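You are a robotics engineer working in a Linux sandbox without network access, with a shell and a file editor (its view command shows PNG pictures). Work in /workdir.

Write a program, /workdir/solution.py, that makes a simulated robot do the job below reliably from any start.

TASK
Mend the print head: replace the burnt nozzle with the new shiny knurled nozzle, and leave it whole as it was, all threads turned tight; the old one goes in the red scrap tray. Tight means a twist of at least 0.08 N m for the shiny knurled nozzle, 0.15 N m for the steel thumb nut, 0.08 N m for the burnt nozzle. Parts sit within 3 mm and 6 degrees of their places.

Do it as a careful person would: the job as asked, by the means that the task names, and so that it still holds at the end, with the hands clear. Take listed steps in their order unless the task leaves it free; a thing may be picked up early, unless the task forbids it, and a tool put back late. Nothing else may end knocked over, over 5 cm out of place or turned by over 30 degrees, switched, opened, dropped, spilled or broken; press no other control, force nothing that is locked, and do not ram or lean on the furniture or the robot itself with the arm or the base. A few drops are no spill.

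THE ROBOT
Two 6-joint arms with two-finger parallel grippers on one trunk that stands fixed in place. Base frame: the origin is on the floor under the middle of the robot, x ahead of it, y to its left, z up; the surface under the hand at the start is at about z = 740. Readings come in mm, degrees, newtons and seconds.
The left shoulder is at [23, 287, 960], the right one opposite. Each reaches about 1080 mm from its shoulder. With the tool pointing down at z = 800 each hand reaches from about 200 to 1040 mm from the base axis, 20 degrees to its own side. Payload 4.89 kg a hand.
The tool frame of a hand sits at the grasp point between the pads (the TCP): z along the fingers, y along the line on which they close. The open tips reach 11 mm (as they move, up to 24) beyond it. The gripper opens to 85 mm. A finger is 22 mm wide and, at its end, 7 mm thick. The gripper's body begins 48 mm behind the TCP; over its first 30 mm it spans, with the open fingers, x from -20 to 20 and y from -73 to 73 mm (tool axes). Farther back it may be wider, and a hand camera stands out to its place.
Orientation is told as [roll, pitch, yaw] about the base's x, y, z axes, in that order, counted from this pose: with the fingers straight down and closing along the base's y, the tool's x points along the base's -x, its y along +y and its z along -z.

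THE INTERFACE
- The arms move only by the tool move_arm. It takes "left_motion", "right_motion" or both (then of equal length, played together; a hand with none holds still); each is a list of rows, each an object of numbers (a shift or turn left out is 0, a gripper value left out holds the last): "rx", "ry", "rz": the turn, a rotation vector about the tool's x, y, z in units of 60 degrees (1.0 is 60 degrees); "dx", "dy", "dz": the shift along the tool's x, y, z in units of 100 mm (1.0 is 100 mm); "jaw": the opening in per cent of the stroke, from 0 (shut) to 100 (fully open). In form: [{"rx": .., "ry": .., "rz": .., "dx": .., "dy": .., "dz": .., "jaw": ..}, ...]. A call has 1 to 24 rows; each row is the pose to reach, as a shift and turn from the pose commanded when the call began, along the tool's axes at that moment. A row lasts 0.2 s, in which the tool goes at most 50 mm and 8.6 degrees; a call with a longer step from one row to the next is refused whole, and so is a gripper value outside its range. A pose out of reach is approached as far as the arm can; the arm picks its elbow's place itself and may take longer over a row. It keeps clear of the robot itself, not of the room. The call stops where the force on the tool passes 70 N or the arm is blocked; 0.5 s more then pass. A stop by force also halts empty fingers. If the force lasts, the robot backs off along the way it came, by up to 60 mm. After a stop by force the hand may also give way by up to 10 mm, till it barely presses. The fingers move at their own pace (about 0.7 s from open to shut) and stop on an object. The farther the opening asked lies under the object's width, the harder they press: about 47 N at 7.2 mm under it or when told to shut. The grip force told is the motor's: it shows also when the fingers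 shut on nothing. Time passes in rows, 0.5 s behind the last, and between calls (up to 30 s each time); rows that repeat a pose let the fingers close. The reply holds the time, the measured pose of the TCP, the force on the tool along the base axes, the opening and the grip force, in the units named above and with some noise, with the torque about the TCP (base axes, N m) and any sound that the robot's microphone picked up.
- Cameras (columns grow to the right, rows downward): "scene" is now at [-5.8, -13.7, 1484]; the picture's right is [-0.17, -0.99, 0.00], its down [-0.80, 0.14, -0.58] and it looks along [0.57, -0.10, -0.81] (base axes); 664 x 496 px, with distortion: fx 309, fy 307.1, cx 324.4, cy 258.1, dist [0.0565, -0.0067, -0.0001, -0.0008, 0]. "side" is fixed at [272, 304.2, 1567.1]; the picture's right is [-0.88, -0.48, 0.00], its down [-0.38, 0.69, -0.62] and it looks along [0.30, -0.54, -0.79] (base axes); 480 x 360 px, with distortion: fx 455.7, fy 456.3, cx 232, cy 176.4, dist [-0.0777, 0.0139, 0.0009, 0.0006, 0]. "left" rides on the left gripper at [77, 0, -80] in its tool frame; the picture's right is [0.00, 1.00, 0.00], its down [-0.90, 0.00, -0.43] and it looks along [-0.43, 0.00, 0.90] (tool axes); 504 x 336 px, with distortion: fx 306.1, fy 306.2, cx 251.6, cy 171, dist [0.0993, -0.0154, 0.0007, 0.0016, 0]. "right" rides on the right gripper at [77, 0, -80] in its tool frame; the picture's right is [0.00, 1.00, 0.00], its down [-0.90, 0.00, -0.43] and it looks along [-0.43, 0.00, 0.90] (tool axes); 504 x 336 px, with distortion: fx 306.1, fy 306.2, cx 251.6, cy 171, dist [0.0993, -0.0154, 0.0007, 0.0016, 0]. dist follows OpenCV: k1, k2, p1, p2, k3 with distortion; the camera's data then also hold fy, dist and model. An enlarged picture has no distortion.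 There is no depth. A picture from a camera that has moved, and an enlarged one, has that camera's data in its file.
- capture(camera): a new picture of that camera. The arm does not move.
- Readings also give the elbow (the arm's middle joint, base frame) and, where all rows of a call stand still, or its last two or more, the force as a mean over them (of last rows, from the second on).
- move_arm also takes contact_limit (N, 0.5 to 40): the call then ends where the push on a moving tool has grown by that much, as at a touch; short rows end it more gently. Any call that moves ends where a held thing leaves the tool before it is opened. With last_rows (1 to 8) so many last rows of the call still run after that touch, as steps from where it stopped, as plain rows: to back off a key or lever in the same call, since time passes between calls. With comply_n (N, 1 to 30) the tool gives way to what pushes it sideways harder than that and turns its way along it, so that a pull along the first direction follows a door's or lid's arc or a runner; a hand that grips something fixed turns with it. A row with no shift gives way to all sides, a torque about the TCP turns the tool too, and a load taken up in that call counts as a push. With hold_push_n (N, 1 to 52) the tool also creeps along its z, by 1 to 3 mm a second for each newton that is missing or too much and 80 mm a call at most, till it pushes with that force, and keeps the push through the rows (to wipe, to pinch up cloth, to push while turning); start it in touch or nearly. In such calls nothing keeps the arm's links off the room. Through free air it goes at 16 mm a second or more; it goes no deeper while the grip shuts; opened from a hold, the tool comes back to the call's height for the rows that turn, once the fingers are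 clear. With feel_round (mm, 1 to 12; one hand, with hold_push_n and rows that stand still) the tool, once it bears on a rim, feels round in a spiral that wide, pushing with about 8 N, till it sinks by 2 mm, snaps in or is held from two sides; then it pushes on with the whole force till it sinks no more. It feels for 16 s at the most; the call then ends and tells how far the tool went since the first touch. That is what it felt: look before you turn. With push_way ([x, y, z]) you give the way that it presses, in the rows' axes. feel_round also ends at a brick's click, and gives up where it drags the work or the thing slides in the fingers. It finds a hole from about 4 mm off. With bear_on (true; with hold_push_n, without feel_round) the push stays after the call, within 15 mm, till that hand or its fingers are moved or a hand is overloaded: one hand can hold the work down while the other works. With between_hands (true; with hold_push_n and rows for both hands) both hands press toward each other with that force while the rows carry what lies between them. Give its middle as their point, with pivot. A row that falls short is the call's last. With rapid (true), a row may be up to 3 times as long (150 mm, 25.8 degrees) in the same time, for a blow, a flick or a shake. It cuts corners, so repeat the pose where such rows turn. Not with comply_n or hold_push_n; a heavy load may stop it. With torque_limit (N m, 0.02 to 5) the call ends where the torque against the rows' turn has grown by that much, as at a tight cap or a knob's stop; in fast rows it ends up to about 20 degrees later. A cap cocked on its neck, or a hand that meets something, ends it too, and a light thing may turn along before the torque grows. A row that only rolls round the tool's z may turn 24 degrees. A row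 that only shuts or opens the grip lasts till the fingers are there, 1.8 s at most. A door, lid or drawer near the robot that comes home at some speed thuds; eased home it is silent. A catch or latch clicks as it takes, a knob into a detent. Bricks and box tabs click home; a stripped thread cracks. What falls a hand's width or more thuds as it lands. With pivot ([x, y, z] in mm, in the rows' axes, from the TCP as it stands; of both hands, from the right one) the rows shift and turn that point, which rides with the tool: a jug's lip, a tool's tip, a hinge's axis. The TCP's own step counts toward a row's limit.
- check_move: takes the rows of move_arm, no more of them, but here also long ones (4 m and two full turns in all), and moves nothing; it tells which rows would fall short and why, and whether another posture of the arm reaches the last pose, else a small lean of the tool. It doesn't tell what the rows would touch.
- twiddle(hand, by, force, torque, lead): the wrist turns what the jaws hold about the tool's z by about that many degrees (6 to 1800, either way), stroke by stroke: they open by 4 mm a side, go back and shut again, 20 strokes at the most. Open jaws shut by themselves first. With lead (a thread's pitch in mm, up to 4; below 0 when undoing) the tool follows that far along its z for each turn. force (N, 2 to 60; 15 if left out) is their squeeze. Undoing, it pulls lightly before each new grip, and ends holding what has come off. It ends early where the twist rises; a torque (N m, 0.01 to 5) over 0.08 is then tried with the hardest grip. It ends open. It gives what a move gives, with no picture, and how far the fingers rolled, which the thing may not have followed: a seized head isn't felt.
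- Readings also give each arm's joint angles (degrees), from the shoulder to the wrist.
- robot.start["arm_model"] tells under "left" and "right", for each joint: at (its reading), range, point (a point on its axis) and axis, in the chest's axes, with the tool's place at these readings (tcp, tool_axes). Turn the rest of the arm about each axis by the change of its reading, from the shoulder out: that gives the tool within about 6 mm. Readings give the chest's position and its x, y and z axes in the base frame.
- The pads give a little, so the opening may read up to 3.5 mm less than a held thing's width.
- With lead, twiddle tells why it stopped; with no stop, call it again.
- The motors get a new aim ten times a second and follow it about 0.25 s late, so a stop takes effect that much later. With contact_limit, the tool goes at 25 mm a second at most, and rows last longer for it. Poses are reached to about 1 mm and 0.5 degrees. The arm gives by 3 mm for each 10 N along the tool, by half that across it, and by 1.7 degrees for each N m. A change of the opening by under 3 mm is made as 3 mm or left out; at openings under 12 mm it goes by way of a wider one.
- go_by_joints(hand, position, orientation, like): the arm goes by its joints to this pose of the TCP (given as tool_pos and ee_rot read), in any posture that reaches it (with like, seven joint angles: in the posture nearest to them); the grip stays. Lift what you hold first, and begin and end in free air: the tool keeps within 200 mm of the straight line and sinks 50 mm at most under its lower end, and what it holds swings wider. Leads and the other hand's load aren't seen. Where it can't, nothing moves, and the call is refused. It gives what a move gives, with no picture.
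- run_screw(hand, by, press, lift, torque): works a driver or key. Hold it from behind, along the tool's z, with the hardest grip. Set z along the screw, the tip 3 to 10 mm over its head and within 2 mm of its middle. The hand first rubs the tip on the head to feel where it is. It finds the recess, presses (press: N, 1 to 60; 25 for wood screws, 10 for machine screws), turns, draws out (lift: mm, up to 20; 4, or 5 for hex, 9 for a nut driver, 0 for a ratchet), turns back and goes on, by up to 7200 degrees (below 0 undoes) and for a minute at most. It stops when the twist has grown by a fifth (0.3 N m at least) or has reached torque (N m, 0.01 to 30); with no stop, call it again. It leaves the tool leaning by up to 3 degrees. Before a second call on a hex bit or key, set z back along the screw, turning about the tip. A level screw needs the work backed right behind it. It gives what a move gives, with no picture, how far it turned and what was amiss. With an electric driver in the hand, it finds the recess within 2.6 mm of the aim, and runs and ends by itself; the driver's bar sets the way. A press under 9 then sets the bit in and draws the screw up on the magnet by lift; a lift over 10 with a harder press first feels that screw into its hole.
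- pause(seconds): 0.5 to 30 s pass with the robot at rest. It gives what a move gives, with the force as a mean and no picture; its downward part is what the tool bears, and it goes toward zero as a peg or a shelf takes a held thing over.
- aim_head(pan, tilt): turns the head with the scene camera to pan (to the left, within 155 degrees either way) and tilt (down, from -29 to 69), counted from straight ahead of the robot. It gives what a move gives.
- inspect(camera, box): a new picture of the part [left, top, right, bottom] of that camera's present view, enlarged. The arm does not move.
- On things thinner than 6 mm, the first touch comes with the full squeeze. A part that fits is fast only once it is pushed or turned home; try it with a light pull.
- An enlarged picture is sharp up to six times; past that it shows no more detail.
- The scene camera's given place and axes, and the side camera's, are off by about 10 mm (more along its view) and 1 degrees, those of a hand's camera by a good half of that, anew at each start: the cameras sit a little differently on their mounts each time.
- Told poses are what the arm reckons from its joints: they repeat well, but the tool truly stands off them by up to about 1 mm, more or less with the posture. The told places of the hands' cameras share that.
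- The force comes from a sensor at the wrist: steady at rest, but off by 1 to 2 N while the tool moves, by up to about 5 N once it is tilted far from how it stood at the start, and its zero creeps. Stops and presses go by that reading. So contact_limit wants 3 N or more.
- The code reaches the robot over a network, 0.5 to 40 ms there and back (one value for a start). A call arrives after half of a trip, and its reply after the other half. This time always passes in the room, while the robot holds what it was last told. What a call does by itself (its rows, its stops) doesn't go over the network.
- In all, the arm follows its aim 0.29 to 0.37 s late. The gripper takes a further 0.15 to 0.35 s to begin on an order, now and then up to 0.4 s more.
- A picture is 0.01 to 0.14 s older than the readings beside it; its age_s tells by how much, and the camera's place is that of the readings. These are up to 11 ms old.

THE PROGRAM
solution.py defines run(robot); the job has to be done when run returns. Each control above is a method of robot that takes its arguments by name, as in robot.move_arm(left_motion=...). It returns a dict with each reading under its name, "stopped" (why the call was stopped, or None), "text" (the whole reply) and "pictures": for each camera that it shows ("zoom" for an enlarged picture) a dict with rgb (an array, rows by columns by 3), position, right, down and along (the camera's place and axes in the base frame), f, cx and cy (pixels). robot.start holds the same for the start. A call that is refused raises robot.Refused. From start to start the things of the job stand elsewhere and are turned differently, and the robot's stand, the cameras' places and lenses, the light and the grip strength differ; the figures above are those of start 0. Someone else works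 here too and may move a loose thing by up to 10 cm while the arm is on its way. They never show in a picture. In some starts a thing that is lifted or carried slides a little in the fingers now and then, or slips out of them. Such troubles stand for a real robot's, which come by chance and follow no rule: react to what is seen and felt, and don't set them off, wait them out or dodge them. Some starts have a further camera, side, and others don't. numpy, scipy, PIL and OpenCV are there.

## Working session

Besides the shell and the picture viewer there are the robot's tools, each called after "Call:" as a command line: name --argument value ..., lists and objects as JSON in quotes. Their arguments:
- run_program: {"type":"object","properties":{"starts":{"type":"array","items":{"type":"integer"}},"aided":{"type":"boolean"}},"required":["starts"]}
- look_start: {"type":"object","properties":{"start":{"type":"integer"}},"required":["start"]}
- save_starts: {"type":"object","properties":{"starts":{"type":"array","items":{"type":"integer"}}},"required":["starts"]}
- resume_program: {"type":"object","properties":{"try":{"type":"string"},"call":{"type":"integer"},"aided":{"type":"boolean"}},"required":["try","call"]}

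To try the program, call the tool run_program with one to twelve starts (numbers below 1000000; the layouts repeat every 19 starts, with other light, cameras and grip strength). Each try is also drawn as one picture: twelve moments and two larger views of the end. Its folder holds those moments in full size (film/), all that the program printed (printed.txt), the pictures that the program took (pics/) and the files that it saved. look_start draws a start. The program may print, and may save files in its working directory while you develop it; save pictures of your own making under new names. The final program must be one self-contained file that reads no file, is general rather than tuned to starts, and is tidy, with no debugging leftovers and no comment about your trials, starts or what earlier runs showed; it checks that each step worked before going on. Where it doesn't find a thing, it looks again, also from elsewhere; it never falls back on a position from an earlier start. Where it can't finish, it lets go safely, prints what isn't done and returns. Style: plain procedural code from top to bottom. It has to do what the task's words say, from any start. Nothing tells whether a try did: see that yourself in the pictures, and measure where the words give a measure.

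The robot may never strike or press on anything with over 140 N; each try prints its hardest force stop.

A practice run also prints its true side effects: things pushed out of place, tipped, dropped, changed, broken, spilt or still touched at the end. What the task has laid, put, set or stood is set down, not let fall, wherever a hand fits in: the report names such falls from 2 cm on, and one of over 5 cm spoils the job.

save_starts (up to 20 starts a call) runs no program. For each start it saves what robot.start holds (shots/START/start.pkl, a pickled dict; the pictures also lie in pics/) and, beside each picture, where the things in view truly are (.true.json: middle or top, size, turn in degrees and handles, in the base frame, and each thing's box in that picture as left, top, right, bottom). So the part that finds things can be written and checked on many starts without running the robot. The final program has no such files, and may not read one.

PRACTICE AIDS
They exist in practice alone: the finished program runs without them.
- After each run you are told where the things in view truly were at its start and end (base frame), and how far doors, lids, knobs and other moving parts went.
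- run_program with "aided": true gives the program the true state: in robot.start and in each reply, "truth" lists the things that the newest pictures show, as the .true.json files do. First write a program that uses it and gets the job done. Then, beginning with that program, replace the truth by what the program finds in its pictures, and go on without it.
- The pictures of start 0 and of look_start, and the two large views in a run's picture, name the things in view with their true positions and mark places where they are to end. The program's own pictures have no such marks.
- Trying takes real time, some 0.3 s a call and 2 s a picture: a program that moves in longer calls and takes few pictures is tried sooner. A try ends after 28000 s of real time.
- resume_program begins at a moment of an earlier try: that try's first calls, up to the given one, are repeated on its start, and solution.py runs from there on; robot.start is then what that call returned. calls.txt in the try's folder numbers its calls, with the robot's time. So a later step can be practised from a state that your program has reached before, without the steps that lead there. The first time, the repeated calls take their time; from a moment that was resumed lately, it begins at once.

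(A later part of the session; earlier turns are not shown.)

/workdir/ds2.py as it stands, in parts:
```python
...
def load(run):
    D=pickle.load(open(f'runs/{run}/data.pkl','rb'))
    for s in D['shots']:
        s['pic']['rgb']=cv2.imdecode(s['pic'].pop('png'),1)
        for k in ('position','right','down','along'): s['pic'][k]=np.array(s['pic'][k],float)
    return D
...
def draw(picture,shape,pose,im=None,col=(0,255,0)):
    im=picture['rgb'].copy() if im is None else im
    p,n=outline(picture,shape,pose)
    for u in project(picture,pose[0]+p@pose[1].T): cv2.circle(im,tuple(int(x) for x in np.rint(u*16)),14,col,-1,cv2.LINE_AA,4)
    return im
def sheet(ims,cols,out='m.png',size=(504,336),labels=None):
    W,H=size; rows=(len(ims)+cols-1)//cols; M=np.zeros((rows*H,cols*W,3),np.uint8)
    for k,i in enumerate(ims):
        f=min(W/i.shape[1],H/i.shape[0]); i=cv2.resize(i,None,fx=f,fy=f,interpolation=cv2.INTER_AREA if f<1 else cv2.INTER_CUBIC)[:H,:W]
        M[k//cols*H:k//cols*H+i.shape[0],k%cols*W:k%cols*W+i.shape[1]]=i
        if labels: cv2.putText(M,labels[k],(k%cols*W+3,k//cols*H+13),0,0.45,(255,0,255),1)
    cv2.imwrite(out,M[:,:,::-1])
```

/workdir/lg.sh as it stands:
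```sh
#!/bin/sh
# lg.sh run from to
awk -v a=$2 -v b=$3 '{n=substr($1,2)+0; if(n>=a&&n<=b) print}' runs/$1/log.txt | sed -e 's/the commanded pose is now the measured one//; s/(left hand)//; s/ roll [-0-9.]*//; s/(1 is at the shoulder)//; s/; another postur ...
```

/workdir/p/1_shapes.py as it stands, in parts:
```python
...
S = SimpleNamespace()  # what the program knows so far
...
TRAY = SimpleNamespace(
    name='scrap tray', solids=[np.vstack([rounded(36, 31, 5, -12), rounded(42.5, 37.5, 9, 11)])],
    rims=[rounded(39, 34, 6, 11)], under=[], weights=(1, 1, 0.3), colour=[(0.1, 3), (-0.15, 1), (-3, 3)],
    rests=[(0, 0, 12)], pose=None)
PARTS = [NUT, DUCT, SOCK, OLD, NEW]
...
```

Call:
run_program --starts '[30,31,32,34,35,37]' --aided true

```text
start 30: the program ran to its end; ended at 1565 s after 592 calls; force stops 0; side effects: ph burnt was dropped, not set down; picture: runs/025_start30/film.png
truly, at the start (base frame, mm): cooling duct middle [665.0, -9.0, 824.0], turned -90.0 degrees; shiny knurled nozzle middle [750.0, -39.0, 747.0], turned -145.0 degrees; silicone sock middle [665.0, 13.0, 831.0], turned -90.0 degrees; steel thumb nut middle [665.0, -41.0, 826.0], turned -90.0 degrees; burnt nozzle middle [665.0, 13.0, 831.0], turned -90.0 degrees; red scrap tray top [549.0, 6.0, 744.0], turned -139.0 degrees; sun gear middle [592.0, -230.0, 776.0], turned -90.0 degrees; hand crank middle [591.0, -327.0, 757.0], turned -94.0 degrees; planet gear middle [523.0, -270.0, 751.0], turned -79.0 degrees; planet gear middle [523.0, -345.0, 751.0], turned -68.0 degrees; planet gear middle [523.0, -195.0, 751.0], turned -90.0 degrees; ring gear middle [710.0, -240.0, 746.0], turned -90.0 degrees; scrap tray middle [549.0, 6.0, 752.0], turned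 -139.0 degrees; gearbox base middle [705.0, -426.0, 769.0], turned -90.0 degrees; shaft cap middle [590.0, -500.0, 747.0], turned 90.0 degrees; nozzle stand middle [550.0, -95.0, 752.0], turned -90.0 degrees
truly, at the end (base frame, mm): cooling duct middle [746.0, 68.0, 750.0], turned -60.0 degrees; shiny knurled nozzle middle [665.0, 13.0, 831.0], turned -169.0 degrees; silicone sock middle [754.0, -20.0, 754.0], turned 174.0 degrees; steel thumb nut middle [556.0, -143.0, 747.0], turned 177.0 degrees; burnt nozzle middle [539.0, -3.0, 752.0], turned -143.0 degrees; red scrap tray top [549.0, 6.0, 744.0], turned -139.0 degrees; print head leaflet middle [913.0, -68.0, 873.0], turned -86.0 degrees; ring gear middle [710.0, -240.0, 746.0], turned -90.0 degrees; nozzle stand middle [550.0, -95.0, 752.0], turned -90.0 degrees; scrap tray middle [549.0, 6.0, 752.0], turned -139.0 degrees; sun gear middle [592.0, -230.0, 776.0], turned -90.0 degrees; planet gear middle [523.0, -195.0, 751.0], turned -90.0 degrees; skate bearing middle [520.0, -583.0, 755.0], turned -90.0 degrees; skate bearing middle [520.0, -529.0, 755.0], turned -90.0 degrees; bearing stand middle [520.0, -610.0, 748.0], turned -90.0 degrees; planet gear middle [523.0, -270.0, 751.0], turned -79.0 degrees
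[57] Could not take off the thumb nut: injected drop.
[142] Could not put the burnt nozzle in the scrap tray: injected drop.
[187] Could not put the burnt nozzle in the scrap tray: the burnt nozzle is no longer where it was.
[300] Could not screw in the new nozzle: a pose was out of reach.
[321] Could not screw in the new nozzle: injected drop.
[341] Could not screw in the new nozzle: a pose was out of reach.
[357] Could not screw in the new nozzle: the fingers did not pass around the new nozzle.
[373] Could not screw in the new nozzle: the fingers did not pass around the new nozzle.
[472] Could not press on the silicone sock: injected drop.
[488] Could not press on the silicone sock: stopped in row 2 (left hand): the held thing left the tool; the commanded pose is now the measured one.
[527] Could not press on the silicone sock: a pose was out of reach.
[539] Could not press on the silicone sock: a pose was out of reach.
[551] Could not press on the silicone sock: a pose was out of reach.
[563] Could not press on the silicone sock: a pose was out of reach.
[575] Could not press on the silicone sock: a pose was out of reach.
[587] Could not press on the silicone sock: a pose was out of reach.
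[592] Not done: press on the silicone sock; put on the cooling duct; screw on the thumb nut; see that the burnt nozzle lies in the scrap tray.

start 31: the program ran to its end; ended at 1321 s after 608 calls; force stops 1, the hardest at 70 N; side effects: ph nozzle on the floor; ph burnt was dropped, not set down; picture: runs/025_start31/film.png
truly, at the start (base frame, mm): cooling duct middle [515.0, 40.0, 824.0], turned -90.0 degrees; shiny knurled nozzle middle [422.0, 93.0, 747.0], turned -91.0 degrees; silicone sock middle [515.0, 63.0, 831.0], turned -90.0 degrees; steel thumb nut middle [515.0, 9.0, 826.0], turned -90.0 degrees; burnt nozzle middle [515.0, 63.0, 831.0], turned -90.0 degrees; red scrap tray top [613.0, -4.0, 744.0], turned 5.0 degrees; sun gear middle [442.0, -180.0, 776.0], turned -90.0 degrees; ring gear middle [560.0, -190.0, 746.0], turned -90.0 degrees; hand crank middle [440.0, -277.0, 757.0], turned -94.0 degrees; planet gear middle [373.0, -220.0, 751.0], turned -79.0 degrees; planet gear middle [373.0, -145.0, 751.0], turned -90.0 degrees; planet gear middle [373.0, -295.0, 751.0], turned -68.0 degrees; gearbox base middle [555.0, -376.0, 769.0], turned -90.0 degrees; nozzle stand middle [400.0, -45.0, 752.0], turned -90.0 degrees; scrap tray middle [613.0, -4.0, 752.0], turned 5.0 degrees; print head leaflet middle [779.0, -15.0, 873.0], turned -90.0 degrees
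truly, at the end (base frame, mm): cooling duct middle [625.0, 119.0, 750.0], turned -146.0 degrees; shiny knurled nozzle middle [-570.0, 908.0, 8.0], turned -8.0 degrees; silicone sock middle [568.0, 112.0, 754.0], turned -165.0 degrees; steel thumb nut middle [425.0, 26.0, 747.0], turned -2.0 degrees; red scrap tray top [614.0, -4.0, 744.0], turned 5.0 degrees; nozzle stand middle [400.0, -45.0, 752.0], turned -90.0 degrees; planet gear middle [373.0, -145.0, 751.0], turned -90.0 degrees; sun gear middle [442.0, -180.0, 776.0], turned -90.0 degrees; planet gear middle [373.0, -220.0, 751.0], turned -79.0 degrees; scrap tray middle [614.0, -4.0, 752.0], turned 5.0 degrees; ring gear middle [560.0, -190.0, 746.0], turned -90.0 degrees; skate bearing middle [370.0, -533.0, 755.0], turned -90.0 degrees; brass thumb nut middle [445.0, -575.0, 748.0], turned 90.0 degrees; skate bearing middle [370.0, -479.0, 755.0], turned -90.0 degrees; brass thumb nut middle [445.0, -515.0, 748.0], turned 90.0 degrees; bearing stand middle [370.0, -560.0, 748.0], turned -90.0 degrees
[79] Could not take off the cooling duct: injected drop.
[106] Could not take off the silicone sock: injected drop.
[126] Could not put the burnt nozzle in the scrap tray: injected drop.
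[174] Could not screw in the new nozzle: injected drop.
[220] Could not screw in the new nozzle: the new nozzle is no longer where it was.
[268] Could not screw in the new nozzle: the new nozzle is no longer where it was.
[361] Could not screw in the new nozzle: the new nozzle is not in sight.
[453] Could not screw in the new nozzle: the new nozzle is not in sight.
[464] Could not screw in the new nozzle: the new nozzle is no longer where it was.
[509] Could not screw in the new nozzle: stopped in row 4 (left hand): the force on the tool passed its limit at 70 N (the readings are from after the stop); the commanded pose is now the measured one.
[604] Could not screw in the new nozzle: the new nozzle is not in sight.
[608] Not done: screw in the new nozzle; press on the silicone sock; put on the cooling duct; screw on the thumb nut; see that the burnt nozzle lies in the scrap tray.

start 32: the program ran to its end; ended at 2210 s after 1019 calls; force stops 1, the hardest at 76 N; side effects: ph burnt on the floor; ph burnt was dropped, not set down; picture: runs/025_start32/film.png
truly, at the start (base frame, mm): cooling duct middle [515.0, 140.0, 824.0], turned -90.0 degrees; shiny knurled nozzle middle [570.0, 14.0, 747.0], turned 111.0 degrees; silicone sock middle [515.0, 163.0, 831.0], turned -90.0 degrees; steel thumb nut middle [515.0, 109.0, 826.0], turned -90.0 degrees; burnt nozzle middle [515.0, 163.0, 831.0], turned -90.0 degrees; red scrap tray top [417.0, 147.0, 744.0], turned -152.0 degrees; ring gear middle [560.0, -90.0, 746.0], turned -90.0 degrees; sun gear middle [442.0, -80.0, 776.0], turned -90.0 degrees; print head leaflet middle [760.0, 83.0, 873.0], turned -91.0 degrees; hand crank middle [440.0, -177.0, 757.0], turned -94.0 degrees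; planet gear middle [373.0, -45.0, 751.0], turned -90.0 degrees; planet gear middle [373.0, -120.0, 751.0], turned -79.0 degrees; nozzle stand middle [400.0, 55.0, 752.0], turned -90.0 degrees; gearbox base middle [555.0, -276.0, 769.0], turned -90.0 degrees; planet gear middle [373.0, -195.0, 751.0], turned -68.0 degrees; scrap tray middle [417.0, 147.0, 752.0], turned -152.0 degrees
truly, at the end (base frame, mm): cooling duct middle [634.0, 173.0, 750.0], turned -54.0 degrees; shiny knurled nozzle middle [570.0, 14.0, 747.0], turned 111.0 degrees; silicone sock middle [605.0, 107.0, 752.0], turned -135.0 degrees; steel thumb nut middle [575.0, 64.0, 747.0], turned -12.0 degrees; red scrap tray top [417.0, 147.0, 744.0], turned -152.0 degrees; print head leaflet middle [760.0, 83.0, 873.0], turned -91.0 degrees; ring gear middle [560.0, -90.0, 746.0], turned -90.0 degrees; scrap tray middle [417.0, 147.0, 752.0], turned -152.0 degrees; nozzle stand middle [400.0, 55.0, 752.0], turned -90.0 degrees; sun gear middle [442.0, -80.0, 776.0], turned -90.0 degrees; planet gear middle [373.0, -45.0, 751.0], turned -90.0 degrees; planet gear middle [373.0, -120.0, 751.0], turned -79.0 degrees; hand crank middle [440.0, -177.0, 757.0], turned -94.0 degrees; brass thumb nut middle [445.0, -475.0, 748.0], turned 90.0 degrees; skate bearing middle [370.0, -433.0, 755.0], turned -90.0 degrees; bearing stand middle [370.0, -460.0, 748.0], turned -90.0 degrees
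[57] Could not take off the thumb nut: injected drop.
[92] Could not take off the cooling duct: injected drop.
[177] Could not put the burnt nozzle in the scrap tray: injected drop.
[318] Could not put the burnt nozzle in the scrap tray: the burnt nozzle is not in sight.
[456] Could not put the burnt nozzle in the scrap tray: the burnt nozzle is not in sight.
[556] Could not put the burnt nozzle in the scrap tray: stopped in row 4 (left hand): the force on the tool passed its limit at 76 N (the readings are from after the stop); the commanded pose is now the measured one.
[658] Could not put the burnt nozzle in the scrap tray: the fingers did not pass around the burnt nozzle.
[802] Could not put the burnt nozzle in the scrap tray: the burnt nozzle is not in sight.
[871] Could not put the burnt nozzle in the scrap tray: the burnt nozzle is no longer where it was.
[1015] Could not put the burnt nozzle in the scrap tray: the burnt nozzle is not in sight.
[1019] Not done: put the burnt nozzle in the scrap tray; screw in the new nozzle; press on the silicone sock; put on the cooling duct; screw on the thumb nut; see that the burnt nozzle lies in the scrap tray.

start 34: the program ran to its end; ended at 1370 s after 689 calls; force stops 0; side effects: ph sock on the floor; picture: runs/025_start34/film.png
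truly, at the start (base frame, mm): cooling duct middle [565.0, -9.0, 824.0], turned -90.0 degrees; shiny knurled nozzle middle [664.0, 5.0, 747.0], turned 112.0 degrees; silicone sock middle [565.0, 13.0, 831.0], turned -90.0 degrees; steel thumb nut middle [565.0, -41.0, 826.0], turned -90.0 degrees; burnt nozzle middle [565.0, 13.0, 831.0], turned -90.0 degrees; red scrap tray top [462.0, 48.0, 744.0], turned -132.0 degrees; ring gear middle [610.0, -240.0, 746.0], turned -90.0 degrees; gearbox base middle [605.0, -426.0, 769.0], turned -90.0 degrees; gearbox leaflet middle [829.0, -515.0, 873.0], turned -90.0 degrees; sun gear middle [492.0, -230.0, 776.0], turned -90.0 degrees; hand crank middle [491.0, -327.0, 757.0], turned -94.0 degrees; print head leaflet middle [825.0, -77.0, 873.0], turned -91.0 degrees; planet gear middle [423.0, -345.0, 751.0], turned -68.0 degrees; shaft cap middle [490.0, -500.0, 747.0], turned 90.0 degrees; planet gear middle [423.0, -270.0, 751.0], turned -79.0 degrees; planet gear middle [423.0, -195.0, 751.0], turned -90.0 degrees
truly, at the end (base frame, mm): cooling duct middle [608.0, 102.0, 750.0], turned -26.0 degrees; shiny knurled nozzle middle [664.0, 5.0, 747.0], turned 112.0 degrees; silicone sock middle [256.0, 46.0, 14.0], turned 148.0 degrees; steel thumb nut middle [655.0, -58.0, 747.0], turned 65.0 degrees; burnt nozzle middle [565.0, 13.0, 831.0], turned -90.0 degrees; red scrap tray top [462.0, 48.0, 744.0], turned -132.0 degrees; scrap tray middle [462.0, 48.0, 752.0], turned -132.0 degrees; nozzle stand middle [450.0, -95.0, 752.0], turned -90.0 degrees; planet gear middle [423.0, -195.0, 751.0], turned -90.0 degrees; sun gear middle [492.0, -230.0, 776.0], turned -90.0 degrees; skate bearing middle [420.0, -583.0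, 755.0], turned -90.0 degrees; skate bearing middle [420.0, -529.0, 755.0], turned -90.0 degrees; print head leaflet middle [825.0, -77.0, 873.0], turned -91.0 degrees; bearing stand middle [420.0, -610.0, 748.0], turned -90.0 degrees; ring gear middle [610.0, -240.0, 746.0], turned -90.0 degrees; brass thumb nut middle [495.0, -565.0, 748.0], turned 90.0 degrees
[81] Could not take off the cooling duct: injected drop.
[97] Could not take off the silicone sock: injected drop.
[181] Could not take off the silicone sock: the silicone sock is not in sight.
[265] Could not take off the silicone sock: the silicone sock is not in sight.
[349] Could not take off the silicone sock: the silicone sock is not in sight.
[433] Could not take off the silicone sock: the silicone sock is not in sight.
[517] Could not take off the silicone sock: the silicone sock is not in sight.
[601] Could not take off the silicone sock: the silicone sock is not in sight.
[685] Could not take off the silicone sock: the silicone sock is not in sight.
[689] Not done: take off the silicone sock; put the burnt nozzle in the scrap tray; screw in the new nozzle; press on the silicone sock; put on the cooling duct; screw on the thumb nut; see that the burnt nozzle lies in the scrap tray.

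start 35: the program ran to its end; ended at 889 s after 327 calls; force stops 0; side effects: none; picture: runs/025_start35/film.png
truly, at the start (base frame, mm): cooling duct middle [515.0, -10.0, 824.0], turned -90.0 degrees; shiny knurled nozzle middle [481.0, -113.0, 747.0], turned -7.0 degrees; silicone sock middle [515.0, 13.0, 831.0], turned -90.0 degrees; steel thumb nut middle [515.0, -41.0, 826.0], turned -90.0 degrees; burnt nozzle middle [515.0, 13.0, 831.0], turned -90.0 degrees; red scrap tray top [384.0, 21.0, 744.0], turned 5.0 degrees; sun gear middle [442.0, -230.0, 776.0], turned -90.0 degrees; ring gear middle [560.0, -240.0, 746.0], turned -90.0 degrees; hand crank middle [440.0, -327.0, 757.0], turned -94.0 degrees; planet gear middle [373.0, -195.0, 751.0], turned -90.0 degrees; planet gear middle [373.0, -270.0, 751.0], turned -79.0 degrees; nozzle stand middle [400.0, -95.0, 752.0], turned -90.0 degrees; planet gear middle [373.0, -345.0, 751.0], turned -68.0 degrees; scrap tray middle [384.0, 21.0, 752.0], turned 5.0 degrees; gearbox base middle [555.0, -426.0, 769.0], turned -90.0 degrees; print head leaflet middle [808.0, -66.0, 873.0], turned -90.0 degrees
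truly, at the end (base frame, mm): 
[59] Could not take off the thumb nut: injected drop.
[92] Could not take off the cooling duct: injected drop.
[147] Could not put the burnt nozzle in the scrap tray: injected drop.
[210] Could not screw in the new nozzle: injected drop.
[234] Could not screw in the new nozzle: the fingers did not pass around the new nozzle.
[248] Could not screw in the new nozzle: the fingers did not pass around the new nozzle.
[262] Could not screw in the new nozzle: the fingers did not pass around the new nozzle.
[276] Could not screw in the new nozzle: the fingers did not pass around the new nozzle.
[291] Could not screw in the new nozzle: the fingers did not pass around the new nozzle.
[305] Could not screw in the new nozzle: the fingers did not pass around the new nozzle.
[321] Could not screw in the new nozzle: the fingers did not pass around the new nozzle.
[327] Not done: screw in the new nozzle; press on the silicone sock; put on the cooling duct; screw on the thumb nut; see that the burnt nozzle lies in the scrap tray.

start 37: the program ran to its end; ended at 2041 s after 806 calls; force stops 0; side effects: none; picture: runs/025_start37/film.png
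truly, at the start (base frame, mm): cooling duct middle [465.0, -10.0, 824.0], turned -90.0 degrees; shiny knurled nozzle middle [411.0, 123.0, 747.0], turned 65.0 degrees; silicone sock middle [465.0, 13.0, 831.0], turned -90.0 degrees; steel thumb nut middle [465.0, -41.0, 826.0], turned -90.0 degrees; burnt nozzle middle [465.0, 13.0, 831.0], turned -90.0 degrees; red scrap tray top [345.0, 80.0, 744.0], turned -90.0 degrees; ring gear middle [510.0, -240.0, 746.0], turned -90.0 degrees; sun gear middle [392.0, -230.0, 776.0], turned -90.0 degrees; print head leaflet middle [756.0, -73.0, 873.0], turned -87.0 degrees; hand crank middle [390.0, -327.0, 757.0], turned -94.0 degrees; planet gear middle [323.0, -195.0, 751.0], turned -90.0 degrees; nozzle stand middle [350.0, -95.0, 752.0], turned -90.0 degrees; planet gear middle [323.0, -270.0, 751.0], turned -79.0 degrees; gearbox base middle [505.0, -426.0, 769.0], turned -90.0 degrees; planet gear middle [323.0, -345.0, 751.0], turned -68.0 degrees
truly, at the end (base frame, mm): cooling duct middle [465.0, -9.0, 824.0], turned -90.0 degrees; shiny knurled nozzle middle [465.0, 13.0, 831.0], turned 48.0 degrees; silicone sock middle [465.0, 13.0, 831.0], turned -57.0 degrees; steel thumb nut middle [465.0, -41.0, 826.0], turned -141.0 degrees; burnt nozzle middle [357.0, 57.0, 756.0], turned -126.0 degrees; red scrap tray top [342.0, 82.0, 744.0], turned -89.0 degrees; scrap tray middle [342.0, 82.0, 752.0], turned -89.0 degrees; nozzle stand middle [350.0, -95.0, 752.0], turned -90.0 degrees; planet gear middle [323.0, -195.0, 751.0], turned -90.0 degrees; brass thumb nut middle [395.0, -565.0, 748.0], turned 90.0 degrees; skate bearing middle [320.0, -583.0, 755.0], turned -90.0 degrees; skate bearing middle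 [320.0, -529.0, 755.0], turned -90.0 degrees; brass thumb nut middle [395.0, -625.0, 748.0], turned 90.0 degrees; shaft cap middle [390.0, -500.0, 747.0], turned 90.0 degrees; bearing stand middle [320.0, -610.0, 748.0], turned -90.0 degrees; sun gear middle [392.0, -230.0, 776.0], turned -90.0 degrees
[58] Could not take off the thumb nut: injected drop.
[77] Could not take off the cooling duct: injected drop.
[114] Could not take off the silicone sock: injected drop.
[145] Could not put the burnt nozzle in the scrap tray: injected drop.
[196] Could not screw in the new nozzle: the fingers did not pass around the new nozzle.
[222] Could not screw in the new nozzle: injected drop.
[466] Could not press on the silicone sock: no good grip on the silicone sock was found.
[481] Could not press on the silicone sock: stopped in row 4 (left hand): the held thing left the tool; the commanded pose is now the measured one.
[518] Could not press on the silicone sock: stopped in row 3 (left hand): the held thing left the tool; the commanded pose is now the measured one.
[615] Could not put on the cooling duct: the fingers did not pass around the cooling duct.
[639] Could not put on the cooling duct: the fingers did not pass around the cooling duct.
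[664] Could not put on the cooling duct: the fingers did not pass around the cooling duct.
[687] Could not put on the cooling duct: the fingers did not pass around the cooling duct.
[709] Could not put on the cooling duct: the cooling duct is no longer where it was.
[722] Could not put on the cooling duct: the cooling duct is no longer where it was.
```

```bash
cd /workdir && for s in 30 31 32 34 35 37; do echo == $s; grep -A7 INJECT runs/025_start$s/log.txt | grep -E "INJECT|-> \[" | sed -e 's/  */ /g; s/examine:[a-z ]*//; s/q\[.*err/err/; s/silicone //; s/cooling //; s/thumb //' | cut -c1-120; done
```

```text
== 30
[56 292] INJECT drop nut at [ -16.31 -111.56 159.7 ]
[81 336] [30. 38. 0.] -> [13.32 42.32 24.19] tilt 91.6 az 90 yaw -93.8 err [122.43 196.98 17.43] truetilt 180
[141 596] INJECT drop burnt nozzle at [-78.31 -4.86 160.5 ]
[320 952] INJECT drop new nozzle at [ 48.89 -20.86 160.2 ]
[338 986] [72. 24. 0.] -> [75. 23.82 8.18] tilt 89.4 az 132 yaw -141.5 err [-0.08 -0.2 0.33] truetilt 90
[471 1332] INJECT drop sock at [ 1.59 66.54 160. ]
[478 1344] [ 2. 67. 0.] -> [ 2.77 66.1 13.32] tilt 0.2 az 47 yaw 23.8 err [-0.12 0.26 2.17] truetilt 0
== 31
[78 311] INJECT drop duct at [ 42.66 36.4 159.5 ]
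[96 347] [126. 70. 0.] -> [128.77 69.3 10.91] tilt 1.0 az -16 yaw 34.1 err [0.01 0.57 0.88] truetilt 0
[105 363] INJECT drop sock at [ 33.56 64.2 160. ]
[112 373] [34. 64. 0.] -> [52.98 48.91 14.03] tilt 95.6 az -73 yaw 90.5 err [ 0.21 -0.71 0.16] truetilt 96
[116 381] [100. -66. 0.] -> [ 97.79 -66.74 13.49] tilt 3.2 az 139 yaw 6.6 err [-0.14 0.25 1.19] truetilt 0
[125 524] INJECT drop burnt nozzle at [ 56.46 -39. 159.3 ]
[173 601] INJECT drop new nozzle at [-37.34 15.9 159.3 ]
== 32
[56 282] INJECT drop nut at [ 31.41 -55.2 159.7 ]
[81 329] [ 38. -14. 0.] -> [ 14.24 -11.84 27.65] tilt 78.4 az 137 yaw 109.7 err [-44.99 85.16 20.35] truetilt 180
[91 343] INJECT drop duct at [ 14.01 10.8 159.5 ]
[108 380] [112. 24. 0.] -> [105.95 27.96 10.91] tilt 178.1 az 161 yaw 125.7 err [-0.11 -1.48 0.77] truetilt 180
[176 618] INJECT drop burnt nozzle at [-16.39 -2.3 159.4 ]
== 34
[80 337] INJECT drop duct at [ 47.4 59.44 160.1 ]
[87 354] [25. 59. 0.] -> [23. 98.78 9.15] tilt 178.9 az -145 yaw 153.3 err [-0.11 -1.05 0.35] truetilt 180
[96 374] INJECT drop sock at [ -2.3 -21.96 159.8 ]
== 35
[58 284] INJECT drop nut at [ 35.4 -55.49 160.4 ]
[79 323] [98. 36. 0.] -> [104.72 30.93 6.95] tilt 178.2 az 47 yaw 179.3 err [0.69 0.08 1.65] truetilt 180
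[91 342] INJECT drop duct at [ 28.8 -7.69 159.7 ]
[111 385] [154. 54. 0.] -> [146.35 43.81 12.21] tilt 1.8 az -12 yaw -124.3 err [0.12 0.75 1.63] truetilt 0
[146 589] INJECT drop burnt nozzle at [-63.4 3.61 159.8 ]
[153 601] [-68. 3. -0.] -> [-63.47 3.44 21.56] tilt 0.1 az 57 yaw 11.5 err [0.52 0.62 0.51] truetilt 0
[158 614] [-131. 8. 0.] -> [-131.03 7.68 13.77] tilt 3.2 az 42 yaw 5.6 err [-0.05 -0.15 1.47] truetilt 0
[209 701] INJECT drop new nozzle at [ 32.8 20.51 160.4 ]
[227 735] [86. 46. 0.] -> [88.48 45.08 7.98] tilt 87.3 az 59 yaw 140.1 err [-0.73 0.64 -0.02] truetilt 90
== 37
[57 273] INJECT drop nut at [ 57.32 -56.36 159.6 ]
[65 287] [ 57. -56. 0.] -> [ 57.53 -56.75 8.82] tilt 4.1 az 140 yaw 21.9 err [ 0.8 -1.05 0.62] truetilt 0
[76 307] INJECT drop duct at [ 38.52 31.34 160.4 ]
[113 394] INJECT drop sock at [ 40.82 -0.06 159.8 ]
[130 420] [162. 0. 0.] -> [156.23 0.44 13.88] tilt 96.1 az 9 yaw 153.9 err [1.05 0.31 0.11] truetilt 96
[144 576] INJECT drop burnt nozzle at [-70.28 38.84 160.1 ]
[151 588] [-75. 39. -0.] -> [-70.02 38.33 20.38] tilt 0.5 az 118 yaw -8.2 err [ 0.18 0.06 -0.57] truetilt 0
[156 600] [-120. 67. 2.] -> [-120.09 66.8 13.03] tilt 2.5 az -41 yaw 88.3 err [ 0.07 -0.42 0.84] truetilt 0
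[221 705] INJECT drop new nozzle at [ 26.32 32.44 160.2 ]
[238 731] [84. 72. 0.] -> [84.07 72.72 8.27] tilt 89.4 az 95 yaw 23.6 err [-0.36 -0.75 0.53] truetilt 90
```

```bash
cd /workdir && ./lg.sh 025_start30 286 400 190 | grep -v -e twiddle -e survey; echo ...; ./lg.sh 025_start30 474 540 190 | grep -v -e twiddle -e survey
```

```text
[288 894] move_arm stopped in row 3 : touch F [0.0, 0.3, 0.0] M -0.04 w 15.1 z 768.5
[288 894] release new nozzle low 4.0 at [90.57 -32.66 -83.11]
[297 910] examine:new nozzle [94. -35. 4.] -> [84.52 -37.78 6.97] tilt 88.8 az 148 yaw 96.9 q[0.57 0.29] err [0.21 0.1 0.09] tt 90
[298 910] first_in_reach score 6.3 hand [85.31 -38.03 26.79] angles [-17.43 0. 20. ] [6. 0. -18.9] pitch -108.8 yaw 4.4
[300 916] move_arm left hand out of reach, approached as far as the arm can: row 3 (row 3: joint 3 at its end ; short by 1.0 mm and 4.0 degrees) F [1.4, 0.8, 0.4] M 0.06 w 26.4 z 900.0
[300 916] >>> Could not screw in the new nozzle: a pose was out of reach.
[308 934] examine:new nozzle [88. -40. -1.] -> [84.73 -38. 7.04] tilt 88.5 az 147 yaw 115.7 q[0.59 0.30 0.35] err [0.41 -0.12 0.13] tt 90
[309 934] first_in_reach score 6.3 hand [81.69 -34.68 24.44] angles [-47.61 0. 0. ] [4.5 0. -17.4] pitch -88.5 yaw 148.3
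[313 942] still_there:new nozzle True q[0.74] err [0.97 -0.41 0.13] tt 90
[318 950] pick_up:new nozzle [4.55 0. -17.26] pitch -88.5 yaw 148.3 w 14.8 q[] err [0.31 -0.23 0.03] tt 90
[320 952] INJECT drop new nozzle at [48.89 -20.86 160.2 ]
[321 954] move_arm heard: thud F [0.6, 0.6, -0.2] M 0.01 w 59.7 z 900.6
[321 954] >>> Could not screw in the new nozzle: injected drop.
[325 961] examine:new nozzle [47. -25. -0.] -> None q[] 
[333 974] likely_places:new nozzle ([[72.0, 24.0], [-110.0, -158.0], [-76.0, -236.0], [-138.0, -206.0], [158.0, -30.0]], 'true', array([78., 21., 8.]))
[338 986] examine:new nozzle [72. 24. 0.] -> [75. 23.82 8.18] tilt 89.4 az 132 yaw -141.5 q[0.56 0.37 0.22] err [-0.08 -0.2 0.33] tt 90
[339 986] first_in_reach score -12.9 hand [77.59 18.63 27.8 ] angles [-63.47 0. 35. ] [6.5 0. -19.4] pitch -124.4 yaw -20.4
[341 991] move_arm left hand out of reach, approached as far as the arm can: row 5 (row 5: joint 3 at its end ; short by 1.0 mm and 7.0 degrees) F [3.0, 0.1, 0.0] M 0.2 w 25.5 z 900.2
[341 991] >>> Could not screw in the new nozzle: a pose was out of reach.
[349 1007] examine:new nozzle [78. 21. 1.] -> [74.93 24.06 8. ] tilt 89.1 az 132 yaw 74.6 q[0.58 0.33 0.32] err [-0.1 0.09 0.14] tt 90
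[350 1007] first_in_reach score -13.0 hand [70.92 26.61 25.65] angles [-32.52 0. 0. ] [4.75 0. -17.65] pitch -89.1 yaw 122.2
[355 1017] still_there:new nozzle True q[0.64] err [-0.02 0.19 0.14] tt 90
[357 1021] move_arm stopped in row 9 : touch F [0.5, 0.5, 0.5] M 0.01 w 25.5 z 775.9
[357 1021] >>> Could not screw in the new nozzle: the fingers did not pass around the new nozzle.
[365 1037] examine:new nozzle [78. 21. 1.] -> [75.26 23.96 8.89] tilt 89.7 az 133 yaw 113.8 q[0.59 0.33] err [0.25 0. 1.07] tt 90
[366 1037] first_in_reach score -11.1 hand [70.73 25.37 26.54] angles [-17.25 0. 0. ] [4.75 0. -17.65] pitch -89.7 yaw 161.1
[371 1047] still_there:new nozzle True q[0.67] err [-0.76 0.01 1.07] tt 90
[373 1050] move_arm stopped in row 9 : touch F [0.3, 0.5, 0.2] M 0.02 w 26.1 z 775.7
[373 1050] >>> Could not screw in the new nozzle: the fingers did not pass around the new nozzle.
[381 1067] examine:new nozzle [77. 21. 1.] -> [74.96 23.62 8.5 ] tilt 89.7 az 132 yaw 60.4 q[0.58 0.34] err [-0.09 -0.38 0.67] tt 90
[382 1067] check_move left hand would fall short: row 6 (row 6: joint 3 at its end ; short by 1.0 mm and 3.0 degrees) F [0.7, 0.4, -0.4] M 0.0 w 85.3 z 899.9
[383 1067] check_move left hand would fall short: row 6 (row 6: joint 3 at its end ; short by 1.0 mm and 3.0 degrees) F [0.7, 0.4, -0.4] M 0.0 w 85.3 z 899.9
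[384 1067] first_in_reach score -14.2 hand [75.75 23.36 28.31] angles [-18.07 0. 20. ] [6. 0. -18.9] pitch -109.7 yaw 2.4
[389 1077] still_there:new nozzle True q[0.59] err [0.29 -0.07 0.67] tt 90
[394 1085] pick_up:new nozzle [5.94 0. -21.47] pitch -109.7 yaw 2.5 w 17.7 q[] err [0.15 -0.36 1.62] tt 90
[398 1089] check_hold True [5.94 -0.08 -22.81] pitch -110.2 yaw 1.7 w 17.7 gf 46 q[0.52 0.50] err [0.18 -0.1 0.51] tt 108
[399 1089] first_in_reach score 70.0 hand [-67.94 80.79 30.85] angles [210. 0. 20.16] 
...
[478 1344] examine:sock [2. 67. 0.] -> [2.77 66.1 13.32] tilt 0.2 az 47 yaw 23.8 q[0.75 0.44] err [-0.12 0.26 2.17] tt 0
[479 1344] first_in_reach score 7.7 hand [2.77 66.1 32.89] angles [-60. 0. 0.] [-0. -0. -19.57] pitch -0.1 yaw 83.8
[483 1351] still_there:sock True q[0.75] err [-0.8 0.7 2.17] tt 0
[488 1360] move_arm stopped in row 2 : the held thing left the tool; F [0.3, 0.3, -0.6] M -0.01 w 14.5 z 808.4
[488 1360] >>> Could not press on the sock: stopped in row 2 : the held thing left the tool; .
[495 1371] examine:sock [2. 67. 0.] -> [5.52 75.61 14.12] tilt 94.2 az 58 yaw -113.4 q[0.25 0.24 0.54] err [-0.03 0.33 0.27] tt 96
[496 1371] first_in_reach score 0.3 hand [6.83 77.75 29.78] angles [58.48 0. 20. ] [3. 0. -15.57] pitch 74.2 yaw -2.2
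[501 1381] still_there:sock True q[0.62] err [0.11 1.03 0.27] tt 96
[506 1389] pick_up:sock [3.33 0. -15.37] pitch 74.2 yaw -2.2 w 29.6 q[] err [-0.39 0.21 0.25] tt 96
[509 1393] check_hold True [3.33 0. -15.37] pitch 74.2 yaw -2.2 w 29.6 gf 45 q[] err [0.23 -0.78 0.11] tt 76
[510 1393] first_in_reach score 137.9 hand [90. -32.97 30.7 ] angles [270. 0. 15.76] 
[515 1410] move_arm stopped in row 6 : touch F [1.9, 0.6, 0.2] M 0.08 w 29.6 z 770.3
[515 1410] release sock low -0.6 at [89.88 -32.04 -75.6 ]
[524 1427] examine:sock [90. -33. -1.] -> [88.77 -32.74 14.38] tilt 95.2 az -90 yaw 10.7 q[0.19 0.24 0.59] err [-0.12 -0.22 0.52] tt 96
[525 1427] first_in_reach score 54.0 hand [88.78 -42.43 26.92] angles [90.04 0. -35. ] [0.75 0. -15.82] pitch -60.2 yaw -136.2
[527 1432] move_arm left hand out of reach, approached as far as the arm can: row 5 (row 5: joint 3 at its end ; short by 2.0 mm and 7.0 degrees) F [2.9, 0.1, -1.2] M 0.22 w 42.0 z 899.7
[527 1432] >>> Could not press on the sock: a pose was out of reach.
[535 1447] examine:sock [89. -33. 0.] -> [88.74 -33.05 15.32] tilt 95.3 az -90 yaw 29.1 q[0.60] err [-0.15 -0.53 1.46] tt 96
[536 1447] first_in_reach score 54.2 hand [88.75 -42.74 27.85] angles [90.03 0. -35. ] [0.75 0. -15.82] pitch -60.3 yaw -161.4
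[539 1457] move_arm left hand out of reach, approached as far as the arm can: row 5 (row 5: joint 3 at its end ; short by 2.0 mm and 7.0 degrees) F [2.7, 0.1, -0.9] M 0.2 w 42.0 z 900.2
[539 1457] >>> Could not press on the sock: a pose was out of reach.
```

```bash
cd /workdir && cat > vs.py <<'EOF'
# vs.py run:call ... : show the shots at these calls with the best fit drawn
from ds2 import *
ims=[];lab=[];C={}
NM={t.name:t for t in PARTS+[TRAY]}
for a in sys.argv[1:]:
    run,call=a.split(':'); D=C.get(run) or C.setdefault(run,load(run))
    s=[s for s in D['shots'] if s['call']<=int(call)][-1]
    S.mount_error=s['err']; pic=s['pic']; im=pic['rgb'].copy()
    # the told place is used by the program
    if 'mount' not in vars(S):
        s0=D['shots'][0]; S.mount={k:s0['pic'][k]@s0['R'] for k in('right','down','along')}; S.mount['position']=(s0['pic']['position']-s0['tcp'])@s0['R']
    pic={**pic,**{k:s['R']@v for k,v in S.mount.items()}}; pic['position']=pic['position']+s['tcp']
    t=''
    if s['fits'] and 'check_hold' not in s['tag']:
        n,q,p=max(s['fits'],key=lambda f:f[1]); im=draw(pic,NM[n],p,im); t='%s %.2f'%(n,q)
    ims.append(im); lab.append('%s %d %s'%(run[-7:],s['call'],t))
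sheet(ims,min(4,len(ims)),size=(450,300),labels=lab)
EOF
grep -n -E "force on the tool passed" -B6 runs/025_start3[12]/log.txt | grep -E "examine|first_in|passed" | sed -e 's/  */ /g' | cut -c1-220; timeout 200 python3 vs.py 025_start30:81 025_start32:81 025_start30:338 025_start35:227 025_start31:505 025_start32:552 025_start37:608 025_start37:703
```

```text
runs/025_start31/log.txt-173-[495 1130] examine:new nozzle [ 0. -54. 80.] -> None q[] 
runs/025_start31/log.txt-174-[497 1132] examine:new nozzle [ 35. -60. 5.] -> None q[] 
runs/025_start31/log.txt-175-[499 1135] examine:new nozzle [-35. -60. 5.] -> None q[] 
runs/025_start31/log.txt-176-[501 1138] examine:new nozzle [35. 10. 5.] -> None q[] 
runs/025_start31/log.txt-177-[505 1147] examine:new nozzle [-35. 10. 5.] -> [-25.36 4.02 28.98] tilt 136.2 az 73 yaw -108.1 q[0.20 0.32 0.26] err [1058.84 -843.79 764.25] truetilt 90
runs/025_start31/log.txt-178-[506 1147] first_in_reach score -31.7 hand [-26.97 10.85 46.84] angles [-76.71 0. -35. ] [ -4.5 0. -18.65] pitch -101.2 roll 0.0 yaw -5.2
runs/025_start31/log.txt:179:[509 1152] move_arm stops so far: 1, the hardest at 70 N | stopped in row 4 (left hand): the force on the tool passed its limit at 70 N (the readings are from after the stop); the commanded p
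runs/025_start31/log.txt:180:[509 1152] >>> Could not screw in the new nozzle: stopped in row 4 (left hand): the force on the tool passed its limit at 70 N (the readings are from after the stop); the commanded pose is no
runs/025_start32/log.txt-144-[538 1314] examine:scrap tray [ 40. -236. 0.] -> None q[] 
runs/025_start32/log.txt-145-[540 1316] examine:scrap tray [ -72. -306. 0.] -> None q[] 
runs/025_start32/log.txt-148-[552 1336] examine:scrap tray [-96. -12. 0.] -> [-98.54 -15.83 14.62] tilt 1.6 az -169 yaw 29.6 q[0.39] err [-0.84 -0.83 2.12] truetilt 0
runs/025_start32/log.txt-149-[553 1336] first_in_reach score -35.7 hand [-29.88 -0.36 39.19] angles [-45.96 0. 0. ] [ 4.5 0. -17.4] pitch -87.2 roll -0.0 yaw 162.3
runs/025_start32/log.txt:150:[556 1341] move_arm stops so far: 1, the hardest at 76 N | stopped in row 4 (left hand): the force on the tool passed its limit at 76 N (the readings are from after the stop); the commanded p
runs/025_start32/log.txt:151:[556 1341] >>> Could not put the burnt nozzle in the scrap tray: stopped in row 4 (left hand): the force on the tool passed its limit at 76 N (the readings are from after the stop); the comma
```

View /workdir/m.png

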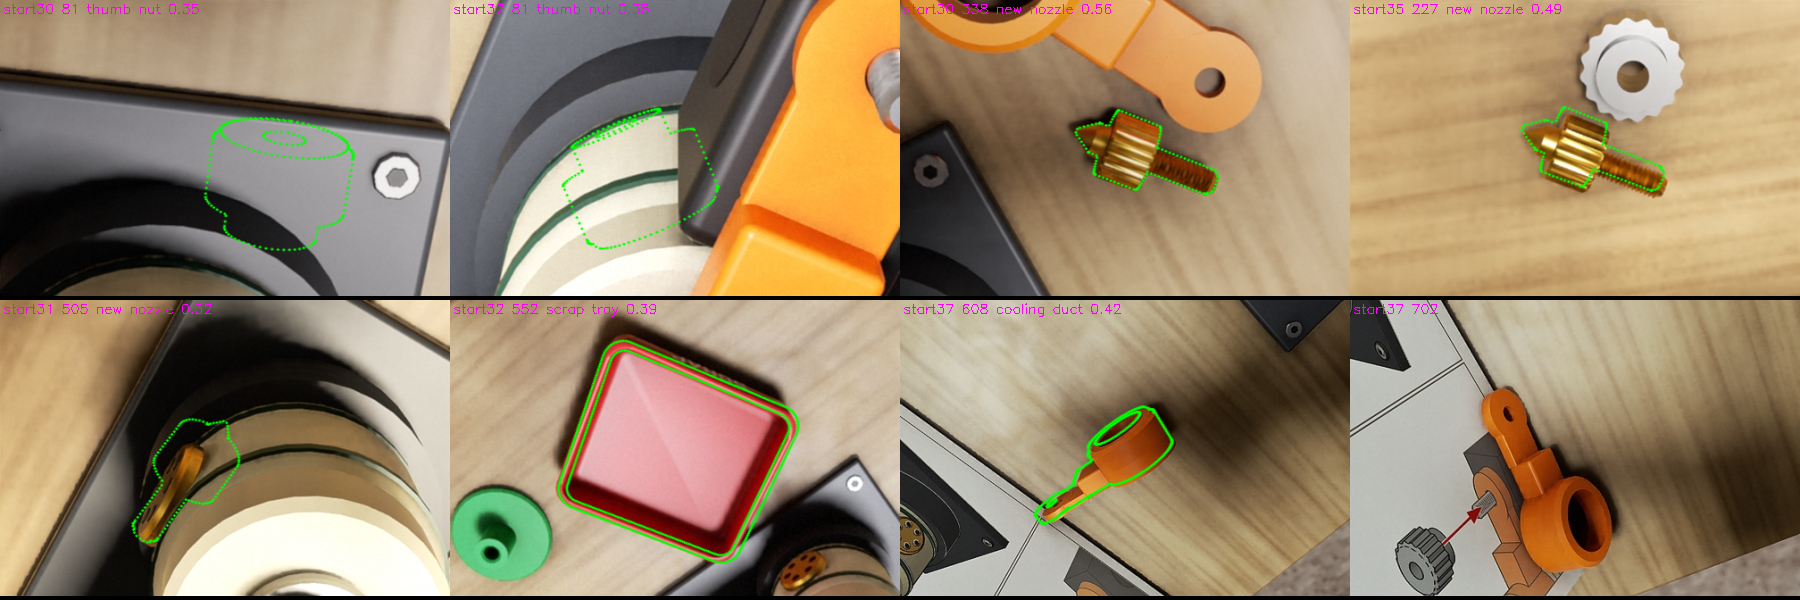

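```bash
cd /workdir && ./lg.sh 025_start37 318 470 150 | grep -E "examine|first_in|release|pick_up|>>>" | sed -e 's/first_in_reach/fir/; s/examine:sock \[[^]]*\]/ex/' | head -40; ./lg.sh 025_start37 570 760 150 | grep -E "examine|first_in|release|pick_up|>>>|touch" | sed -e 's/first_in_reach/fir/; s/examine:duct \[[^]]*\]/ex/'
```

```text
[333 996] examine:new nozzle [0. 0. 74.] -> [-0.06 0.07 94.74] tilt 5.2 az 38 yaw -9.3 q[0.39 0.54] err [-0.18 -0.41 -0.19] tt 0
[333 996] >>> Done: screw in the new nozzle.
[337 1004] ex -> [156.15 0.26 14.08] tilt 96.0 az 9 yaw 154.5 q[0.25 0.31 0.67] err [0.97 0.12 0.32] tt 96
[338 1004] fir score 12.5 hand [153.19 -0.22 29.66] angles [9.21 0. 0. ] [3. 0. -15.57] pitch 96.0 yaw 145.3
[347 1016] pick_up:sock [3.1 -0. -15.72] pitch 96.0 yaw 145.3 w 29.6 q[] err [1.09 0.31 0.02] tt 96
[350 1019] fir score 150.8 hand [116. -33.26 30.26] angles [270. 0. -6.04] 
[355 1033] release sock low -0.3 at [115.79 -37.99 -75.31]
[362 1043] ex -> [119.21 -39.06 14.65] tilt 95.8 az -92 yaw 133.4 q[0.24 0.25 0.63] err [0.37 0.06 0.88] tt 96
[363 1043] fir score 54.6 hand [118.94 -48.74 27.18] angles [88.4 0. -35. ] [0.75 0. -15.82] pitch -60.8 yaw 168.3
[372 1057] pick_up:sock [0.59 -0. -16.11] pitch -60.8 yaw 168.3 w 28.7 q[] err [-0.64 -0.48 2.33] tt 96
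[376 1061] fir score 32.0 hand [109.11 -26.07 20.45] angles [120. 0. 60.81] 
[380 1071] release sock low 31.6 at [116.35 -37.62 -46.38]
[388 1084] ex -> None q[0.23 0.20 0.33] 
[401 1110] ex -> [103.07 -16.72 14.56] tilt 95.8 az 122 yaw -100.4 q[0.34 0.60] err [-0.08 -0.41 0.8 ] tt 96
[402 1110] fir score 12.6 hand [101.5 -14.17 30.14] angles [-58.39 0. 0. ] [3. 0. -15.57] pitch -95.8 yaw -42.1
[411 1123] pick_up:sock [3.2 0. -15.34] pitch -95.8 yaw -42.1 w 25.2 q[] err [-0.13 -0.01 2.1 ] tt 96
[414 1126] fir score 152.2 hand [102. -15.65 30.55] angles [90. 0. 5.77] 
[419 1142] release sock low 0.8 at [102.25 -14.05 -74.19]
[427 1156] ex -> [101.85 -15. 15.2 ] tilt 95.7 az -90 yaw 138.8 q[0.63] err [0.03 -0.88 1.44] tt 96
[428 1156] fir score 54.5 hand [101.8 -24.69 27.73] angles [89.7 0. -35. ] [0.75 0. -15.82] pitch -60.7 yaw 166.9
[438 1174] pick_up:sock [1.19 -0. -15.48] pitch -60.7 yaw 167.1 w 28.7 q[] err [-0.7 -0. 3.12] tt 96
[442 1178] fir score 33.2 hand [109.54 -26.82 20.85] angles [120. 0. 60.66] 
[446 1188] release sock low 30.2 at [116.05 -37.95 -47.71]
[454 1202] ex -> None q[0.80 0.29 0.18] 
[466 1223] ex -> [117.56 -39.02 11.91] tilt 0.1 az 104 yaw -6.3 q[0.82 0.39] err [0.74 -0.26 0.86] tt 0
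[466 1223] >>> Could not press on the sock: no good grip on the sock was found.
[570 1390] fir score 36.0 hand [136.24 120.56 20.03] angles [-109.54 0. 60. ] [4. 0. -15.1] pitch 118.5 yaw 180.0
[579 1409] pick_up:duct [4.11 0. -15.05] pitch 118.5 yaw 180.0 w 40.0 q[] err [0.15 -0.02 0.44] tt 180
[584 1413] fir score 124.7 hand [92. 4.91 31.15] angles [270. 0. -29.06] 
[589 1428] move_arm stopped in row 5 : touch F [-2.5, 0.0, 0.9] M 0.17 w 40.0 z 772.0
[589 1428] release duct low 0.5 at [92.13 -6.14 -64.49]
[598 1448] ex -> [139.24 -8.79 19.28] tilt 89.7 az -88 yaw -177.5 q[0.27 0.41] err [0.77 -0.57 -0.72] tt 90
[608 1482] ex -> [127.04 17.28 18.96] tilt 90.2 az -104 yaw 166.4 q[0.42] err [0.34 -0.77 1.46] tt 90
[609 1482] fir score 52.0 hand [124.57 7.03 28.79] angles [76.43 0. -35. ] [3. 0. -14.1] pitch -55.2 yaw 87.4
[615 1492] move_arm stopped in row 9 : touch F [-0.8, -1.7, 2.2] M 0.02 w 54.4 z 777.5
[615 1492] >>> Could not put on the duct: the fingers did not pass around the duct.
[623 1507] ex -> [126.86 17.67 19.84] tilt 89.9 az -102 yaw 167.8 q[0.25 0.51] err [0.09 -0.82 0.74] tt 90
[632 1536] ex -> [131.36 45.38 18.38] tilt 90.3 az -121 yaw 148.8 q[0.23 0.54] err [1.02 -0.07 -0.5 ] tt 90
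[633 1536] fir score 44.0 hand [125.89 36.37 28.21] angles [58.76 0. -35. ] [3. 0. -14.1] pitch -55.3 yaw 85.4
[639 1548] move_arm stopped in row 9 : touch F [-1.2, -1.1, 2.4] M 0.0 w 54.4 z 778.1
[639 1548] >>> Could not put on the duct: the fingers did not pass around the duct.
[647 1563] ex -> [130.99 45.46 19.59] tilt 90.5 az -121 yaw 148.9 q[0.27 0.46] err [0.85 -1.06 2.8 ] tt 90
[657 1591] ex -> [143.87 70.1 20.08] tilt 90.9 az -144 yaw 126.2 q[0.14 0.16 0.47] err [0.72 -0.96 1.05] tt 90
[658 1591] fir score 7.1 hand [141.45 68.34 34.18] angles [36.05 0. 0. ] [3. 0. -14.1] pitch -90.9 yaw 90.1
[664 1603] move_arm stopped in row 9 : touch F [-1.2, 0.7, 3.2] M -0.01 w 54.4 z 784.0
[664 1603] >>> Could not put on the duct: the fingers did not pass around the duct.
[671 1618] ex -> [143.33 70.39 20.49] tilt 89.9 az -144 yaw 126.4 q[0.17 0.49] err [0.26 -0.65 1.69] tt 90
[675 1632] move_arm stopped in row 12 : touch F [-0.2, 0.1, 0.8] M -0.01 w 0.0 z 796.8
[680 1644] ex -> [160.05 84.98 18.63] tilt 89.2 az -163 yaw 107.0 q[0.15 0.16 0.49] err [0.28 -0.62 -0.14] tt 90
[681 1644] fir score 38.8 hand [149.97 81.88 28.46] angles [17.08 0. -35. ] [3. 0. -14.1] pitch -54.2 yaw 85.4
[687 1658] move_arm stopped in row 10 : touch F [-1.4, -1.3, 0.0] M 0.09 w 54.1 z 778.2
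[687 1658] >>> Could not put on the duct: the fingers did not pass around the duct.
[695 1675] ex -> [160.83 84.78 19.59] tilt 89.1 az -163 yaw 107.0 q[0.23 0.50] err [0.06 -0.78 0.56] tt 90
[704 1699] ex -> [186.01 91.43 16.22] tilt 176.3 az 19 yaw 89.7 q[0.31 0.37] err [3.04 0.49 -2.47] tt 63
[705 1699] fir score -36.4 hand [185.98 85.98 30.53] angles [89.69 0. -35. ] [-3.75 0. -14.85] pitch -146.2 yaw 0.0
[709 1710] >>> Could not put on the duct: the duct is no longer where it was.
[717 1726] ex -> [195.34 90.75 12.06] tilt 175.4 az 157 yaw 84.6 q[0.34 0.35 0.18] err [2.43 -1.09 -5.68] tt 35
[718 1726] fir score -38.2 hand [194.81 85.12 26.24] angles [84.61 0. -35. ] [-3.5 0. -14.85] pitch -146.4 yaw 0.0
[722 1738] >>> Could not put on the duct: the duct is no longer where it was.
[730 1753] ex -> [178.07 90.9 11.99] tilt 1.0 az -112 yaw 107.5 q[0.54 0.41] err [0.1 0.03 1.47] tt 0
[731 1753] fir score -57.9 hand [178.07 90.9 29.09] angles [107.53 0. 0. ] [-0. -0. -17.1] pitch -0.8 yaw -0.0
[740 1771] pick_up:duct [0.05 0. -16.81] pitch -0.8 yaw -0.0 w 40.0 q[] err [-0.47 -0.09 0.6 ] tt 0
[747 1784] move_arm stopped in row 20 : touch F [-0.3, 0.0, 1.3] M 0.01 w 40.0 z 843.6
[747 1784] release duct low 75.4 at [-0.18 0.07 1.49]
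[754 1798] ex -> [-0.03 0.08 86.49] tilt 0.8 az 92 yaw 90.3 q[0.50 0.40] err [0.28 -0.86 2.62] tt 0
[754 1798] >>> Done: put on the duct.
[759 1812] examine:nut [58. -57. -1.] -> [57.25 -57.3 9.71] tilt 4.6 az 107 yaw 7.1 q[0.50 0.37 0.29] err [0.46 -1.65 1.51] tt 0
[760 1812] fir score 10.6 hand [57.25 -57.3 32.1 ] angles [-180. 0. 0.] [-0. -0. -22.39] pitch 1.4 yaw -172.9
```

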